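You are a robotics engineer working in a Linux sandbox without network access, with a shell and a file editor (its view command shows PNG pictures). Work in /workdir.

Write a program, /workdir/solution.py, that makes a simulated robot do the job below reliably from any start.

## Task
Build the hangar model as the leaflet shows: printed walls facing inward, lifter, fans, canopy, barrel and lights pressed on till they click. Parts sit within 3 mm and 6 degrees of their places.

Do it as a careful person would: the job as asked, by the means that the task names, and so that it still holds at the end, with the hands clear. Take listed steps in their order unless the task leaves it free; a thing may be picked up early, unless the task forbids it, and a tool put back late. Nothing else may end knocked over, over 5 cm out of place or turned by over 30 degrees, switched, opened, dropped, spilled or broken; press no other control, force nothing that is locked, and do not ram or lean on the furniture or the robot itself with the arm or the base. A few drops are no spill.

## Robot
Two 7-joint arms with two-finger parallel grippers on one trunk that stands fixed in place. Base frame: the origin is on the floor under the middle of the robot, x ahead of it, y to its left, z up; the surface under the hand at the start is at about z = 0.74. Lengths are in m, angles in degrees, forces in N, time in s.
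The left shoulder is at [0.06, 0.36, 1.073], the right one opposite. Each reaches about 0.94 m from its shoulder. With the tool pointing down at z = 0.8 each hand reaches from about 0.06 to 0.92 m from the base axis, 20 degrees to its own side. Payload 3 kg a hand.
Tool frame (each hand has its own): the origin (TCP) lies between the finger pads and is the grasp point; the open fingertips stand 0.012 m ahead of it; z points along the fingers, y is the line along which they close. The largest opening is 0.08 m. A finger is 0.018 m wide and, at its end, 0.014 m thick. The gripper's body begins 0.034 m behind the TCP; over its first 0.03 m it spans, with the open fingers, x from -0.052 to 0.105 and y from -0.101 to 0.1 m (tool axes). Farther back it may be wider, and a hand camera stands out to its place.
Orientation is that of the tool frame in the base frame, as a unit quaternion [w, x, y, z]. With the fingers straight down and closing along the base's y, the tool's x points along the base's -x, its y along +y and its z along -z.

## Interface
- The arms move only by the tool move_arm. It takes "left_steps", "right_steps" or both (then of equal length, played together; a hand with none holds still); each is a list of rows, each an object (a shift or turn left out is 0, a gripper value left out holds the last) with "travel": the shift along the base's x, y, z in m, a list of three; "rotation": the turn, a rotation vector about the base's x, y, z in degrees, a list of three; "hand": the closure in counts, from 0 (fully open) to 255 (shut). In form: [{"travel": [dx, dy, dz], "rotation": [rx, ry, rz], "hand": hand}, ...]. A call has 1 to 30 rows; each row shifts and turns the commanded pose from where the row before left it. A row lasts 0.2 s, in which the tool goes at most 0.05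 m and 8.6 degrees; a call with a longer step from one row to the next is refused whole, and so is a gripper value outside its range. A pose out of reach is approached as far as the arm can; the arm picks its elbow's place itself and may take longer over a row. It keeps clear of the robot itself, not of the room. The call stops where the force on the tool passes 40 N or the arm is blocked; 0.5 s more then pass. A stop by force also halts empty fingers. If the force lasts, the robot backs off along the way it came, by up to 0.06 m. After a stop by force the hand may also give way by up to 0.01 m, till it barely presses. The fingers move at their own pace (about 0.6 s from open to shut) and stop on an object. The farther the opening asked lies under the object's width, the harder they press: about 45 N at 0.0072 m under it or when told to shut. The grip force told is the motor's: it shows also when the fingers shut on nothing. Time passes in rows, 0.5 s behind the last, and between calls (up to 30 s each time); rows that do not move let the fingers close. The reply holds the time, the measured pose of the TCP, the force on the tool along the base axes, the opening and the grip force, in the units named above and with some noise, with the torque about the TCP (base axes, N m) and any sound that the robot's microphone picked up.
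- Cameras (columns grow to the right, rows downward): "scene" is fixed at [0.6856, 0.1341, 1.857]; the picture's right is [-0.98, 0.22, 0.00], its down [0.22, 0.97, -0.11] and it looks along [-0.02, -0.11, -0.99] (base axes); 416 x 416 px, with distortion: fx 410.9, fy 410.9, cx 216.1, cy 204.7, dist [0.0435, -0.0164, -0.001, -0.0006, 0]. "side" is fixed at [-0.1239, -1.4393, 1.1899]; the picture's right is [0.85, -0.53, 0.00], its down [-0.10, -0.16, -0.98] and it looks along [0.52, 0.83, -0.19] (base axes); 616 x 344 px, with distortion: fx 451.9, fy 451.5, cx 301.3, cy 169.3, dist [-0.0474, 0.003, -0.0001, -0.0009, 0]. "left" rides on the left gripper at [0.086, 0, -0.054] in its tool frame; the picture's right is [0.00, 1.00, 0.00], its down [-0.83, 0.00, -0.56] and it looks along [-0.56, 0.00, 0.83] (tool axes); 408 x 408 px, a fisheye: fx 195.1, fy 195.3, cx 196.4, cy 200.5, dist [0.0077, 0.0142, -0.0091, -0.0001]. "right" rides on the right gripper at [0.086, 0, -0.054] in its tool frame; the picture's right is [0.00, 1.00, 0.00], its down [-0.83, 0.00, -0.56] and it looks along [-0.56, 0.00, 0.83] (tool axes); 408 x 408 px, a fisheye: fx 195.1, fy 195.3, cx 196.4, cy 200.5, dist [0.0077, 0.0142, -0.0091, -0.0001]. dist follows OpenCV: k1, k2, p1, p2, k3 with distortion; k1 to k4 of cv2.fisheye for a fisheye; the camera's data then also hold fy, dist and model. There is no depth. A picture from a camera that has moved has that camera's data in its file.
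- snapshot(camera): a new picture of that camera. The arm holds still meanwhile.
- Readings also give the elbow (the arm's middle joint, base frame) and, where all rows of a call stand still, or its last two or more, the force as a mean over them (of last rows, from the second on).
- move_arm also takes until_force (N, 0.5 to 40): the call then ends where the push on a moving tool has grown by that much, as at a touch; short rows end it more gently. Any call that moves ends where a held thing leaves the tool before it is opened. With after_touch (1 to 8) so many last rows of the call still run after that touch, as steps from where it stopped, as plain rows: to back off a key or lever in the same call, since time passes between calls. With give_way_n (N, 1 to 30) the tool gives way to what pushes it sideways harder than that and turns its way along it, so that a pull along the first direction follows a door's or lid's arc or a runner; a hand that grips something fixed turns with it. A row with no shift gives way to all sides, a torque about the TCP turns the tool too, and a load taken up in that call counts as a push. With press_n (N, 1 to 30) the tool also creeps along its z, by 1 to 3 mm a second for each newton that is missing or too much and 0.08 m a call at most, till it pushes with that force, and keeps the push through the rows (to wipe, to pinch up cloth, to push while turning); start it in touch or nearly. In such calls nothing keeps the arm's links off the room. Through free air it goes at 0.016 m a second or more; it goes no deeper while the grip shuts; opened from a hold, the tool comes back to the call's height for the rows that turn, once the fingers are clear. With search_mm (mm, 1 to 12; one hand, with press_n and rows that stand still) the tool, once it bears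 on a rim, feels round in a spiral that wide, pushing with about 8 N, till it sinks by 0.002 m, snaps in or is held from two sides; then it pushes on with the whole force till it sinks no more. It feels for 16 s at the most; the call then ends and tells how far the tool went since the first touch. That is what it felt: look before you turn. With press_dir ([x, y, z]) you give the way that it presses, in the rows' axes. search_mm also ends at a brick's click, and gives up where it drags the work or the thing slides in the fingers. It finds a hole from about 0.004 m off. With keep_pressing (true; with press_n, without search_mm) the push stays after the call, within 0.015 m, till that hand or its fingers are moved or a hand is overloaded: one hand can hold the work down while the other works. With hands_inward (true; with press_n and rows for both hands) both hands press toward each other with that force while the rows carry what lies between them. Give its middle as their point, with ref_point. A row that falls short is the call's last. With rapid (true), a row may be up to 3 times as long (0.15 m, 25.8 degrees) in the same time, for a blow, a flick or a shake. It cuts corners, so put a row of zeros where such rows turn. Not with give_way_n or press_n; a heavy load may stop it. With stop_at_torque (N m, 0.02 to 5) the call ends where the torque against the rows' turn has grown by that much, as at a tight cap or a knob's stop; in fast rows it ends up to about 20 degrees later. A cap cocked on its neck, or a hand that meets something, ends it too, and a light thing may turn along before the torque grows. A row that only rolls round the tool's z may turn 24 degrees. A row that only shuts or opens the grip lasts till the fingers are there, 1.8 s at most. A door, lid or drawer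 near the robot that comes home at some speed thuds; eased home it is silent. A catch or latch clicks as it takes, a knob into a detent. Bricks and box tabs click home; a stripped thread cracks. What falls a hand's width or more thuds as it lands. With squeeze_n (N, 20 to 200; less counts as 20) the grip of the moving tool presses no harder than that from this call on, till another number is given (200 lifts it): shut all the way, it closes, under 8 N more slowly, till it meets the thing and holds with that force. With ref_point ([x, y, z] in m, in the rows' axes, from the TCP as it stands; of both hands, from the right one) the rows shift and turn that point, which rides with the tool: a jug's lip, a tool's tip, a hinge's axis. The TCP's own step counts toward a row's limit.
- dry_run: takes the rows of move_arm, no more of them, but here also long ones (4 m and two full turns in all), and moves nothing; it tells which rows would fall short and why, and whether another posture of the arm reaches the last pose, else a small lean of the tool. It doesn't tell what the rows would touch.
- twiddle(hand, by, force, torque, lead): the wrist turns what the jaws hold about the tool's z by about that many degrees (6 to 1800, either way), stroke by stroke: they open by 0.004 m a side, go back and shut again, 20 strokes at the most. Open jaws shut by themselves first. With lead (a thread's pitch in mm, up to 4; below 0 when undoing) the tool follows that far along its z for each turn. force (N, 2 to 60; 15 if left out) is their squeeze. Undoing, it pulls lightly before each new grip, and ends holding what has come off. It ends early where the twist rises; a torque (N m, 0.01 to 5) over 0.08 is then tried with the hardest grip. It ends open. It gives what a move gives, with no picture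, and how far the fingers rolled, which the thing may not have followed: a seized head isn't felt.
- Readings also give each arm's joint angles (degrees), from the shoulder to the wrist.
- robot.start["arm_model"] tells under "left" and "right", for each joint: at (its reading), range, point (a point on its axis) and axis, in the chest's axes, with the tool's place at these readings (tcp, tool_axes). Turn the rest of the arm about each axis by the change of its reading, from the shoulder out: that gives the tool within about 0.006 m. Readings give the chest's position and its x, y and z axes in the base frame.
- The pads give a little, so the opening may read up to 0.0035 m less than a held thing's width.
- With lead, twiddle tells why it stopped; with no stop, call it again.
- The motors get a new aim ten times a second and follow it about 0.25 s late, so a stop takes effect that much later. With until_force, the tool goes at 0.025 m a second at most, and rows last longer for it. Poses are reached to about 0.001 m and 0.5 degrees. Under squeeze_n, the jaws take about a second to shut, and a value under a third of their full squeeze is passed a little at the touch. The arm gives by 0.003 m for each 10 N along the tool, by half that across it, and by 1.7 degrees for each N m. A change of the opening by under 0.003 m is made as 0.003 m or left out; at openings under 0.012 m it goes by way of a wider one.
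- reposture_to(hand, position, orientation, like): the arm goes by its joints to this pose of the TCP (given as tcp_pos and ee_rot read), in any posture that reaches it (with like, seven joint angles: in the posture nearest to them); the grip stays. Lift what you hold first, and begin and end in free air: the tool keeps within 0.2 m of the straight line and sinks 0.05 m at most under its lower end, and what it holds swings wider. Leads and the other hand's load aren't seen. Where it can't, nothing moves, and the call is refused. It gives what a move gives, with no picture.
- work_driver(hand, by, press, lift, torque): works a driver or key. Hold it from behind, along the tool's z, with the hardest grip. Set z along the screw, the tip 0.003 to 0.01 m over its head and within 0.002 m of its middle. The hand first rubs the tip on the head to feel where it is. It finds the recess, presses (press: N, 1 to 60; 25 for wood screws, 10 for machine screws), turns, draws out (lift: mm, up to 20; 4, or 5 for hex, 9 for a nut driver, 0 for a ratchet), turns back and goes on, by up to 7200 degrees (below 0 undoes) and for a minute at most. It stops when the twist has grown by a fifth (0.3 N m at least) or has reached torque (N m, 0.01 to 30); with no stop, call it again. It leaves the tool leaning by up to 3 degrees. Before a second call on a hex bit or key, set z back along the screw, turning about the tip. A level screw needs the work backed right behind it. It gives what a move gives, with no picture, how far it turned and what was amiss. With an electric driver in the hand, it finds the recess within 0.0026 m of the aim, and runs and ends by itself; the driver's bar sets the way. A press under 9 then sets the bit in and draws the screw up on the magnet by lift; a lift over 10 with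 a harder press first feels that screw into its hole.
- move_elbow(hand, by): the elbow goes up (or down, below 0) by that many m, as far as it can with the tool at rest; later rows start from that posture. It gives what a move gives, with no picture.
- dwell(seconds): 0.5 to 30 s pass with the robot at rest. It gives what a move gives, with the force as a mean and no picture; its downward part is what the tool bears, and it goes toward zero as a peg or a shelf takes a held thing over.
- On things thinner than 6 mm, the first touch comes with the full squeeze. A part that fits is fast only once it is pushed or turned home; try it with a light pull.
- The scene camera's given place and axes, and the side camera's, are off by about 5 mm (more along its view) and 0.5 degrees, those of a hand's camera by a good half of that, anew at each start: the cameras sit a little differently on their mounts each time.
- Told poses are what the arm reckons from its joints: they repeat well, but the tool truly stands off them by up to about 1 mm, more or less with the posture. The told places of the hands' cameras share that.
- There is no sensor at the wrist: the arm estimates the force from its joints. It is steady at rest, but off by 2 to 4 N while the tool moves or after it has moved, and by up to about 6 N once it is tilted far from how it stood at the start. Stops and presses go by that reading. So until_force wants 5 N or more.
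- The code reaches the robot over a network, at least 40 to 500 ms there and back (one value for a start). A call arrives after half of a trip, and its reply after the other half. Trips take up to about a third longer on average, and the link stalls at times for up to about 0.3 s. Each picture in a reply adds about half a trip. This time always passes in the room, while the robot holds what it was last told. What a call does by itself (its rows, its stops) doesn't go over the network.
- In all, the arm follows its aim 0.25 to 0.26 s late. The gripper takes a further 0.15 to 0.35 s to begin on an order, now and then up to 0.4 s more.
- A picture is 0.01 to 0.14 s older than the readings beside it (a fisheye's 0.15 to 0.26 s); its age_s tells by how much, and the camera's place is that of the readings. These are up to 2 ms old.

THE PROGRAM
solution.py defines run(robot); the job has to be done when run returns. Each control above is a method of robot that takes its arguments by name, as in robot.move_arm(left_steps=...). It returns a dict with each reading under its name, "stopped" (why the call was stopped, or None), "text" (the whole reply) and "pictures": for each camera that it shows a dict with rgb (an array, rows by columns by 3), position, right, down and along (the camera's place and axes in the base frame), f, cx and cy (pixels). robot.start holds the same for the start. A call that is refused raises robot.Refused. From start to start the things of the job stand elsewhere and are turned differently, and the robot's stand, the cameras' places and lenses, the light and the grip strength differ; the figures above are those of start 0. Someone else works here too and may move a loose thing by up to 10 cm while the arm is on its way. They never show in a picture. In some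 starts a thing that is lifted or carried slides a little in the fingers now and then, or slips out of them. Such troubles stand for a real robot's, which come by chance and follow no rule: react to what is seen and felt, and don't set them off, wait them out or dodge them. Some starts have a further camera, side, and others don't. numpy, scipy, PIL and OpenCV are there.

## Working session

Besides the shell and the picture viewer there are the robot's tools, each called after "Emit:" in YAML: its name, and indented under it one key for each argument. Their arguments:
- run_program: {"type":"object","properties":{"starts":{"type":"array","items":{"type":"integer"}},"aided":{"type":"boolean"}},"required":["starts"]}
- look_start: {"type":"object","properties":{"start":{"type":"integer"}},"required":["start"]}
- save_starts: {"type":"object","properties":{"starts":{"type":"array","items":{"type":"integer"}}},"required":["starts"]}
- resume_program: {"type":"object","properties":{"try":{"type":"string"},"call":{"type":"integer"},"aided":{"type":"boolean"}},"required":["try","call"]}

Start 0 reads:
clock: 0.0
left_tcp_pos: [0.5248, 0.2834, 1.0217]
left_ee_rot: [0.0, 0.0, 1.0, 0.0]
left_ft_force: [0.0, 0.0, 0.0]
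left_moment: [0.0, 0.0, 0.0]
left_opening: 0.08
left_gripper_force: 0.0
left_joint angles: [4.8, -9.6, 4.5, 137.3, 1.0, 52.3, 8.7]
left_elbow: [0.0881, 0.3509, 1.3979]
right_tcp_pos: [0.5819, -0.235, 0.9912]
right_ee_rot: [0.0, 0.0, 1.0, 0.0]
right_ft_force: [0.0, 0.0, 0.0]
right_moment: [0.0, 0.0, 0.0]
right_opening: 0.08
right_gripper_force: 0.1
right_joint angles: [8.1, 3.6, 5.4, 126.7, -0.4, 49.7, 13.8]
right_elbow: [0.1599, -0.338, 1.3831]
chest position: [0.0001, 0.0, 1.073]
chest axes: [[1.0, 0.0004, 0.0], [-0.0004, 1.0, 0.0], [0.0, 0.0, 1.0]]
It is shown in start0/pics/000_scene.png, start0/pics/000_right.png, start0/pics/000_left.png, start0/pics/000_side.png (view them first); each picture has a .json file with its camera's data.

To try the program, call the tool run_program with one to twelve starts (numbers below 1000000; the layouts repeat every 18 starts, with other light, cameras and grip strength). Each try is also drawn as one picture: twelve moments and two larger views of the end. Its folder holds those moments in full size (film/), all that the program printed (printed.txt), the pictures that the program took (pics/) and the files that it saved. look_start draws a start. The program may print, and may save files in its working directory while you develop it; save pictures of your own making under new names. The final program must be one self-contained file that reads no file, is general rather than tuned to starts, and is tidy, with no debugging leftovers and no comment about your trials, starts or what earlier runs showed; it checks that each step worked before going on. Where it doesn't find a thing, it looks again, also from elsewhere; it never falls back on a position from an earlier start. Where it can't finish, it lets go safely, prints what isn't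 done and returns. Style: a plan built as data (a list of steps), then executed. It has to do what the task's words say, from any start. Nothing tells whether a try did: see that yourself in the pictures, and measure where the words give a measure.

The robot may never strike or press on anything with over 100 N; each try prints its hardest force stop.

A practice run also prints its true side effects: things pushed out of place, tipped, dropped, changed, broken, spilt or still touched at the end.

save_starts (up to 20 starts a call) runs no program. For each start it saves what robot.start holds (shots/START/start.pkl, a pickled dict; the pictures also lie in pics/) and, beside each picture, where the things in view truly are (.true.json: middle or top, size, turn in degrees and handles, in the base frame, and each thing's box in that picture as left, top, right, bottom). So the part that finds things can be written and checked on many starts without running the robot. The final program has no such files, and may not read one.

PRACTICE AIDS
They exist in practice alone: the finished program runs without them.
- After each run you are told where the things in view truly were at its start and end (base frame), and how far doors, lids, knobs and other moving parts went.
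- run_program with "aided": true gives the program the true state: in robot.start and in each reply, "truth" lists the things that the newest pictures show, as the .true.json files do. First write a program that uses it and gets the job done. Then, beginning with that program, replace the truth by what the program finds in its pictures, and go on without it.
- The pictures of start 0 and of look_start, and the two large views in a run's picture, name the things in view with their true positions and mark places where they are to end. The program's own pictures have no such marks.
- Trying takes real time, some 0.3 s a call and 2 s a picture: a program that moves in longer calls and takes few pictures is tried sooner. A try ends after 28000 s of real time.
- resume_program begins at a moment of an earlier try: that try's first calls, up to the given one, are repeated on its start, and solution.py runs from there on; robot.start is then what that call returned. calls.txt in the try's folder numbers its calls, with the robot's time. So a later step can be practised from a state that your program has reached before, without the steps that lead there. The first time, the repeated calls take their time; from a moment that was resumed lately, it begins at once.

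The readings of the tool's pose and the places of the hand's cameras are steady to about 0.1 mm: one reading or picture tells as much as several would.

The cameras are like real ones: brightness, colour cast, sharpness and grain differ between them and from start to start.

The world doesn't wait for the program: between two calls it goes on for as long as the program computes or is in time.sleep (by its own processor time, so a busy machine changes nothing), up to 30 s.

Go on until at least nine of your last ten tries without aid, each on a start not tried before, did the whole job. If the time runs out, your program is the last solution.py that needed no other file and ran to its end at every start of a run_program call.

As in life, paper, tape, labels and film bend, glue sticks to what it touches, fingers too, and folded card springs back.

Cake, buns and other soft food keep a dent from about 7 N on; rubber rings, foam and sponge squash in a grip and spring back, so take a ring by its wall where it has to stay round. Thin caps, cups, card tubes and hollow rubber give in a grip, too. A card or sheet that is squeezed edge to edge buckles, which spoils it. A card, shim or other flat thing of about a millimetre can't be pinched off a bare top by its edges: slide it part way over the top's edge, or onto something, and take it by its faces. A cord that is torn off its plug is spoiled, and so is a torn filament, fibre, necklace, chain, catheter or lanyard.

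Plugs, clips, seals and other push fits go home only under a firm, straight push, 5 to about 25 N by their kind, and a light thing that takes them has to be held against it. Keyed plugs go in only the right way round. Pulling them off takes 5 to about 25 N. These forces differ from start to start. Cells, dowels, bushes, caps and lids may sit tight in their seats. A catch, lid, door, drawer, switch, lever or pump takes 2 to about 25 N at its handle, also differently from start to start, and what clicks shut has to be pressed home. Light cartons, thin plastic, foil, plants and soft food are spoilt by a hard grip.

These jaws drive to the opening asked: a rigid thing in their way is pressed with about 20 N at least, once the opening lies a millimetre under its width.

```bash
cd /workdir; ls -laR . | head -50; cat start0/pics/*.json; nproc; free -g; python3 -c "import cv2, scipy, numpy; print(cv2.__version__, scipy.__version__, numpy.__version__)"; python3 --version
```

```text
.:
total 16
drwxr-xr-x  4 agent agent 4096 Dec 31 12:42 .
drwxr-xr-x 22 root  root  4096 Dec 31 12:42 ..
drwxr-xr-x  2 agent agent 4096 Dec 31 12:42 pics
drwxr-xr-x  3 agent agent 4096 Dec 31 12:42 start0

./pics:
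total 8
drwxr-xr-x 2 agent agent 4096 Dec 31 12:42 .
drwxr-xr-x 4 agent agent 4096 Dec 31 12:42 ..

./start0:
total 12
drwxr-xr-x 3 agent agent 4096 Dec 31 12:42 .
drwxr-xr-x 4 agent agent 4096 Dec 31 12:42 ..
drwxr-xr-x 2 agent agent 4096 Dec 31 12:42 pics

./start0/pics:
total 1104
drwxr-xr-x 2 agent agent   4096 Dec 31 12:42 .
drwxr-xr-x 3 agent agent   4096 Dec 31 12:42 ..
-rw-r--r-- 1 agent agent    274 Jan  1  1970 000_left.json
-rw-r--r-- 1 agent agent 212186 Jan  1  1970 000_left.png
-rw-r--r-- 1 agent agent    274 Jan  1  1970 000_right.json
-rw-r--r-- 1 agent agent 248491 Jan  1  1970 000_right.png
-rw-r--r-- 1 agent agent    276 Jan  1  1970 000_scene.json
-rw-r--r-- 1 agent agent 312860 Jan  1  1970 000_scene.png
-rw-r--r-- 1 agent agent    279 Jan  1  1970 000_side.json
-rw-r--r-- 1 agent agent 327428 Jan  1  1970 000_side.png
{"position": [0.4379, 0.2834, 1.0762], "right": [-0.0006, 1.0, -0.0007], "down": [0.8282, 0.0008, 0.5605], "along": [0.5605, -0.0002, -0.8282], "f": 195.1, "cx": 196.4, "cy": 200.5, "fy": 195.3, "dist": [0.0077, 0.0142, -0.0091, -0.0001], "model": "fisheye", "age_s": 0.201}{"position": [0.4949, -0.2348, 1.0451], "right": [-0.0002, 1.0, -0.0007], "down": [0.8279, 0.0005, 0.5609], "along": [0.5609, -0.0005, -0.8279], "f": 195.1, "cx": 196.4, "cy": 200.5, "fy": 195.3, "dist": [0.0077, 0.0142, -0.0091, -0.0001], "model": "fisheye", "age_s": 0.18}{"position": [0.6856, 0.1341, 1.857], "right": [-0.9751, 0.2216, 0.0], "down": [0.2203, 0.9693, -0.1088], "along": [-0.0241, -0.1061, -0.9941], "f": 410.9, "cx": 216.1, "cy": 204.7, "fy": 410.9, "dist": [0.0435, -0.0164, -0.001, -0.0006, 0], "model": "radial", "age_s": 0.038}{"position": [-0.1239, -1.4393, 1.1899], "right": [0.8453, -0.5342, 0.0], "down": [-0.1001, -0.1583, -0.9823], "along": [0.5248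, 0.8304, -0.1873], "f": 451.9, "cx": 301.3, "cy": 169.3, "fy": 451.5, "dist": [-0.0474, 0.003, -0.0001, -0.0009, 0], "model": "radial", "age_s": 0.042}2
               total        used        free      shared  buff/cache   available
Mem:               3           0           3           0           0           3
Swap:              0           0           0
4.12.0 1.16.1 2.3.5
Python 3.13.15
```

View /workdir/start0/pics/000_scene.png

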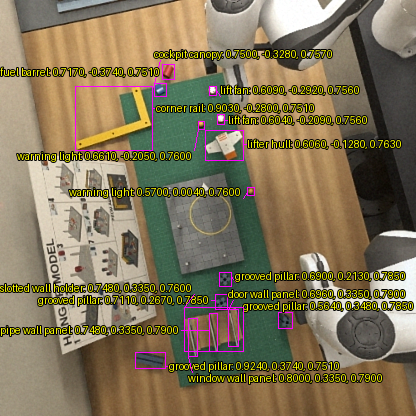

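View /workdir/start0/pics/000_right.png

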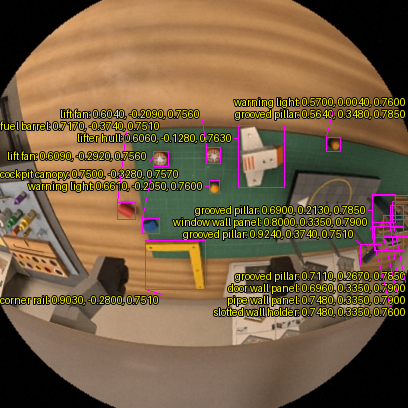

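View /workdir/start0/pics/000_left.png

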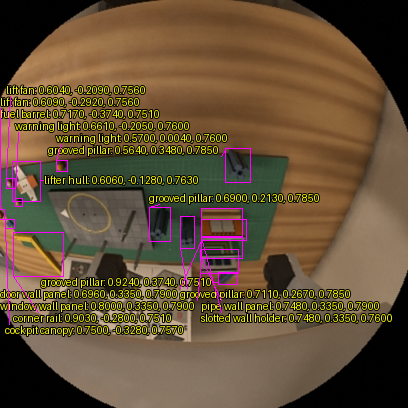

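View /workdir/start0/pics/000_side.png

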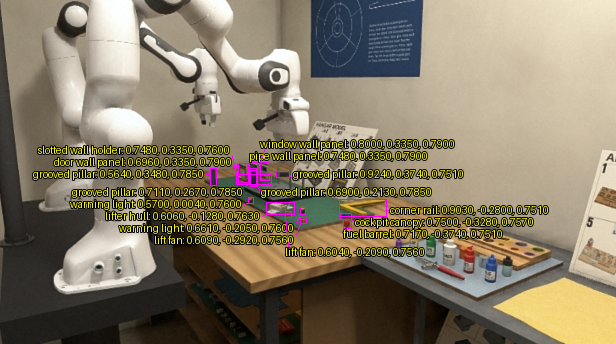

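Emit:
save_starts:
  starts: [0,1,2,3,4,5,6,7,8,9,10,11,12,13,14,15,16,17]

```text
shots/0: start.pkl, pics/000_scene.true.json, pics/000_right.true.json, pics/000_left.true.json, pics/000_side.true.json
shots/1: start.pkl, pics/000_scene.true.json, pics/000_right.true.json, pics/000_left.true.json, pics/000_side.true.json
shots/2: start.pkl, pics/000_scene.true.json, pics/000_right.true.json, pics/000_left.true.json, pics/000_side.true.json
shots/3: start.pkl, pics/000_scene.true.json, pics/000_right.true.json, pics/000_left.true.json, pics/000_side.true.json
shots/4: start.pkl, pics/000_scene.true.json, pics/000_right.true.json, pics/000_left.true.json, pics/000_side.true.json
shots/5: start.pkl, pics/000_scene.true.json, pics/000_right.true.json, pics/000_left.true.json, pics/000_side.true.json
shots/6: start.pkl, pics/000_scene.true.json, pics/000_right.true.json, pics/000_left.true.json, pics/000_side.true.json
shots/7: start.pkl, pics/000_scene.true.json, pics/000_right.true.json, pics/000_left.true.json, pics/000_side.true.json
shots/8: start.pkl, pics/000_scene.true.json, pics/000_right.true.json, pics/000_left.true.json, pics/000_side.true.json
shots/9: start.pkl, pics/000_scene.true.json, pics/000_right.true.json, pics/000_left.true.json, pics/000_side.true.json
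shots/10: start.pkl, pics/000_scene.true.json, pics/000_right.true.json, pics/000_left.true.json, pics/000_side.true.json
shots/11: start.pkl, pics/000_scene.true.json, pics/000_right.true.json, pics/000_left.true.json, pics/000_side.true.json
shots/12: start.pkl, pics/000_scene.true.json, pics/000_right.true.json, pics/000_left.true.json, pics/000_side.true.json
shots/13: start.pkl, pics/000_scene.true.json, pics/000_right.true.json, pics/000_left.true.json, pics/000_side.true.json
shots/14: start.pkl, pics/000_scene.true.json, pics/000_right.true.json, pics/000_left.true.json, pics/000_side.true.json
shots/15: start.pkl, pics/000_scene.true.json, pics/000_right.true.json, pics/000_left.true.json, pics/000_side.true.json
shots/16: start.pkl, pics/000_scene.true.json, pics/000_right.true.json, pics/000_left.true.json, pics/000_side.true.json
shots/17: start.pkl, pics/000_scene.true.json, pics/000_right.true.json, pics/000_left.true.json, pics/000_side.true.json
```

```bash
cd /workdir; ls -R . | head -40
```

```text
.:
pics
shots
start0

./pics:

./shots:
0
1
10
11
12
13
14
15
16
17
2
3
4
5
6
7
8
9

./shots/0:
pics
start.pkl

./shots/0/pics:
000_left.json
000_left.png
000_left.true.json
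000_right.json
000_right.png
000_right.true.json
000_scene.json
000_scene.png
```

```bash
cd /workdir; cat shots/0/pics/000_scene.true.json; echo; python3 -c "
import pickle
d=pickle.load(open('shots/0/start.pkl','rb'))
for k,v in d.items():
    if k=='pictures':
        for c,p in v.items(): print(c,{a:(b.shape if a=='rgb' else b) for a,b in p.items()})
    else: print(k,v)
"
```

```text
{"time_s": 0.0, "things": [{"name": "grooved pillar", "centre": [0.69, 0.213, 0.785], "size": [0.022, 0.022, 0.07], "yaw": -145.0, "tilt": 0, "foot_top_z": [0.75, 0.82], "box": [219, 272, 231, 286]}, {"name": "grooved pillar", "centre": [0.924, 0.374, 0.751], "size": [0.022, 0.022, 0.07], "yaw": 65.0, "tilt": 90, "foot_top_z": [0.74, 0.762], "box": [135, 352, 165, 368]}, {"name": "grooved pillar", "centre": [0.564, 0.348, 0.785], "size": [0.022, 0.022, 0.07], "yaw": -24.0, "tilt": 0, "foot_top_z": [0.75, 0.82], "box": [278, 312, 292, 328]}, {"name": "grooved pillar", "centre": [0.711, 0.267, 0.785], "size": [0.022, 0.022, 0.07], "yaw": -171.0, "tilt": 0, "foot_top_z": [0.75, 0.82], "box": [215, 294, 227, 309]}, {"name": "door wall panel", "centre": [0.696, 0.335, 0.79], "size": [0.081, 0.003, 0.068], "yaw": -90.0, "tilt": 0, "foot_top_z": [0.756, 0.824], "box": [228, 309, 238, 346]}, {"name": "pipe wall panel", "centre": [0.748, 0.335, 0.79], "size": [0.081, 0.003, 0.068], "yaw": -90.0, "tilt": 0, "foot_top_z": [0.756, 0.824], "box": [209, 313, 217, 351]}, {"name": "window wall panel", "centre": [0.8, 0.335, 0.79], "size": [0.081, 0.003, 0.068], "yaw": -90.0, "tilt": 0, "foot_top_z": [0.756, 0.824], "box": [188, 318, 197, 356]}, {"name": "corner rail", "centre": [0.903, -0.28, 0.751], "size": [0.212, 0.117, 0.01], "yaw": 5.0, "tilt": 5, "foot_top_z": [0.737, 0.766], "box": [75, 86, 152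, 150]}, {"name": "warning light", "centre": [0.57, 0.004, 0.76], "size": [0.017, 0.017, 0.02], "yaw": -9.0, "tilt": 0, "foot_top_z": [0.75, 0.77], "box": [247, 187, 254, 195]}, {"name": "warning light", "centre": [0.661, -0.205, 0.76], "size": [0.017, 0.017, 0.02], "yaw": -77.0, "tilt": 0, "foot_top_z": [0.75, 0.77], "box": [198, 121, 204, 129]}, {"name": "lifter hull", "centre": [0.606, -0.128, 0.763], "size": [0.071, 0.104, 0.026], "yaw": 103.0, "tilt": 0, "foot_top_z": [0.75, 0.776], "box": [205, 130, 243, 160]}, {"name": "cockpit canopy", "centre": [0.75, -0.328, 0.757], "size": [0.026, 0.02, 0.014], "yaw": 108.0, "tilt": 0, "foot_top_z": [0.75, 0.764], "box": [154, 83, 166, 96]}, {"name": "fuel barrel", "centre": [0.717, -0.374, 0.751], "size": [0.022, 0.022, 0.03], "yaw": -37.0, "tilt": 90, "foot_top_z": [0.736, 0.766], "box": [162, 64, 174, 79]}, {"name": "lift fan", "centre": [0.609, -0.292, 0.756], "size": [0.021, 0.021, 0.013], "yaw": 30.0, "tilt": 0, "foot_top_z": [0.75, 0.763], "box": [209, 86, 216, 95]}, {"name": "lift fan", "centre": [0.604, -0.209, 0.756], "size": [0.021, 0.021, 0.013], "yaw": 130.0, "tilt": 0, "foot_top_z": [0.75, 0.763], "box": [217, 114, 224, 124]}, {"name": "slotted wall holder", "centre": [0.748, 0.335, 0.76], "size": [0.08, 0.14, 0.02], "yaw": -90.0, "tilt": 0, "foot_top_z": [0.75, 0.77], "box": [184, 307, 243, 351]}]}
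stopped None
text clock: 0.0
left_tcp_pos: [0.5248, 0.2834, 1.0217]
left_ee_rot: [0.0, 0.0, 1.0, 0.0]
left_ft_force: [0.0, 0.0, 0.0]
left_moment: [0.0, 0.0, 0.0]
left_opening: 0.08
left_gripper_force: 0.0
left_joint angles: [4.8, -9.6, 4.5, 137.3, 1.0, 52.3, 8.7]
left_elbow: [0.0881, 0.3509, 1.3979]
right_tcp_pos: [0.5819, -0.235, 0.9912]
right_ee_rot: [0.0, 0.0, 1.0, 0.0]
right_ft_force: [0.0, 0.0, 0.0]
right_moment: [0.0, 0.0, 0.0]
right_opening: 0.08
right_gripper_force: 0.1
right_joint angles: [8.1, 3.6, 5.4, 126.7, -0.4, 49.7, 13.8]
right_elbow: [0.1599, -0.338, 1.3831]
chest position: [0.0001, 0.0, 1.073]
chest axes: [[1.0, 0.0004, 0.0], [-0.0004, 1.0, 0.0], [0.0, 0.0, 1.0]]
clock 0.0
left_tcp_pos [0.5248, 0.2834, 1.0217]
left_ee_rot [0.0, 0.0, 1.0, 0.0]
left_ft_force [0.0, 0.0, 0.0]
left_moment [0.0, 0.0, 0.0]
left_opening 0.08
left_gripper_force 0.0
left_joint angles [4.8, -9.6, 4.5, 137.3, 1.0, 52.3, 8.7]
left_elbow [0.0881, 0.3509, 1.3979]
right_tcp_pos [0.5819, -0.235, 0.9912]
right_ee_rot [0.0, 0.0, 1.0, 0.0]
right_ft_force [0.0, 0.0, 0.0]
right_moment [0.0, 0.0, 0.0]
right_opening 0.08
right_gripper_force 0.1
right_joint angles [8.1, 3.6, 5.4, 126.7, -0.4, 49.7, 13.8]
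right_elbow [0.1599, -0.338, 1.3831]
chest position [0.0001, 0.0, 1.073]
chest axes [[1.0, 0.0004, 0.0], [-0.0004, 1.0, 0.0], [0.0, 0.0, 1.0]]
scene {'position': array([0.6856, 0.1341, 1.857 ]), 'right': array([-0.9751,  0.2216,  0.    ]), 'down': array([ 0.2203,  0.9693, -0.1088]), 'along': array([-0.0241, -0.1061, -0.9941]), 'f': 410.9, 'cx': 216.1, 'cy': 204.7, 'fy': 410.9, 'dist': array([ 0.0435, -0.0164, -0.001 , -0.0006,  0.    ]), 'model': 'radial', 'age_s': 0.038, 'rgb': (416, 416, 3)}
right {'position': array([ 0.4949, -0.2348,  1.0451]), 'right': array([-2.e-04,  1.e+00, -7.e-04]), 'down': array([8.279e-01, 5.000e-04, 5.609e-01]), 'along': array([ 5.609e-01, -5.000e-04, -8.279e-01]), 'f': 195.1, 'cx': 196.4, 'cy': 200.5, 'fy': 195.3, 'dist': array([ 0.0077,  0.0142, -0.0091, -0.0001]), 'model': 'fisheye', 'age_s': 0.18, 'rgb': (408, 408, 3)}
left {'position': array([0.4379, 0.2834, 1.0762]), 'right': array([-6.e-04,  1.e+00, -7.e-04]), 'down': array([8.282e-01, 8.000e-04, 5.605e-01]), 'along': array([ 5.605e-01, -2.000e-04, -8.282e-01]), 'f': 195.1, 'cx': 196.4, 'cy': 200.5, 'fy': 195.3, 'dist': array([ 0.0077,  0.0142, -0.0091, -0.0001]), 'model': 'fisheye', 'age_s': 0.201, 'rgb': (408, 408, 3)}
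side {'position': array([-0.1239, -1.4393,  1.1899]), 'right': array([ 0.8453, -0.5342,  0.    ]), 'down': array([-0.1001, -0.1583, -0.9823]), 'along': array([ 0.5248,  0.8304, -0.1873]), 'f': 451.9, 'cx': 301.3, 'cy': 169.3, 'fy': 451.5, 'dist': array([-0.0474,  0.003 , -0.0001, -0.0009,  0.    ]), 'model': 'radial', 'age_s': 0.042, 'rgb': (344, 616, 3)}
arm_model {'left': {'at': [4.81, -9.56, 4.51, 137.25, 0.96, 52.27, 8.69], 'range': [[-164.0, 164.0], [-99.0, 99.0], [-164.0, 164.0], [6.0, 174.0], [-164.0, 164.0], [-33.0, 179.0], [-209.0, 119.0]], 'point': [[0.06, 0.36, 0.0], [0.06, 0.36, 0.0], [0.0077, 0.3644, 0.3116], [0.0879, 0.3511, 0.3253], [0.4379, 0.2964, 0.1556], [0.4379, 0.2964, 0.1556], [0.5249, 0.2831, 0.0487]], 'axis': [[0.0, 0.0, -1.0], [0.0838, 0.9965, 0.0], [0.1656, -0.0139, -0.9861], [0.1608, 0.9869, 0.0131], [-0.782, 0.1193, 0.6117], [0.1507, 0.9886, -0.0002], [-0.0002, 0.0002, 1.0]], 'slides': [False, False, False, False, False, False, False], 'tcp': [0.525, 0.2831, -0.0513], 'tool_axes': [[-1.0, -0.0004, -0.0002], [-0.0004, 1.0, -0.0002], [0.0002, -0.0002, -1.0]]}, 'right': {'at': [8.05, 3.59, 5.44, 126.69, -0.44, 49.7, 13.76], 'range': [[-164.0, 164.0], [-99.0, 99.0], [-164.0, 164.0], [6.0, 174.0], [-164.0, 164.0], [-33.0, 179.0], [-209.0, 119.0]], 'point': [[0.06, -0.36, 0.0], [0.06, -0.36, 0.0], [0.0796, -0.3572, 0.3154], [0.1597, -0.338, 0.3102], [0.4962, -0.2561, 0.125], [0.4962, -0.2561, 0.125], [0.5817, -0.2352, 0.018]], 'axis': [[0.0, 0.0, 1.0], [-0.1401, 0.9901, 0.0], [0.0621, 0.0088, 0.998], [-0.2332, 0.9724, 0.0059], [0.7411, 0.1817, -0.6464], [-0.2381, 0.9712, 0.0001], [0.0005, 0.0002, -1.0]], 'slides': [False, False, False, False, False, False, False], 'tcp': [0.5818, -0.2352, -0.082], 'tool_axes': [[-1.0, -0.0003, -0.0005], [-0.0003, 1.0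, 0.0002], [0.0005, 0.0002, -1.0]]}}
```

```bash
cd /workdir; mkdir -p v; python3 -c "
import cv2, numpy as np
ims=[cv2.imread(f'shots/{i}/pics/000_scene.png') for i in range(18)]
print([i.shape for i in ims])
for k in range(3):
    g=np.vstack([np.hstack([cv2.resize(i,None,fx=1.5,fy=1.5,interpolation=cv2.INTER_CUBIC) for i in ims[k*6+r*3:k*6+r*3+3]]) for r in range(2)])
    cv2.imwrite(f'v/sc{k}.png',g)
cv2.imwrite('v/s0.png',cv2.resize(ims[0],None,fx=3.5,fy=3.5,interpolation=cv2.INTER_CUBIC))
"
```

```text
[(416, 416, 3), (416, 416, 3), (416, 416, 3), (416, 416, 3), (416, 416, 3), (416, 416, 3), (416, 416, 3), (416, 416, 3), (416, 416, 3), (416, 416, 3), (416, 416, 3), (416, 416, 3), (416, 416, 3), (416, 416, 3), (416, 416, 3), (416, 416, 3), (416, 416, 3), (416, 416, 3)]
```

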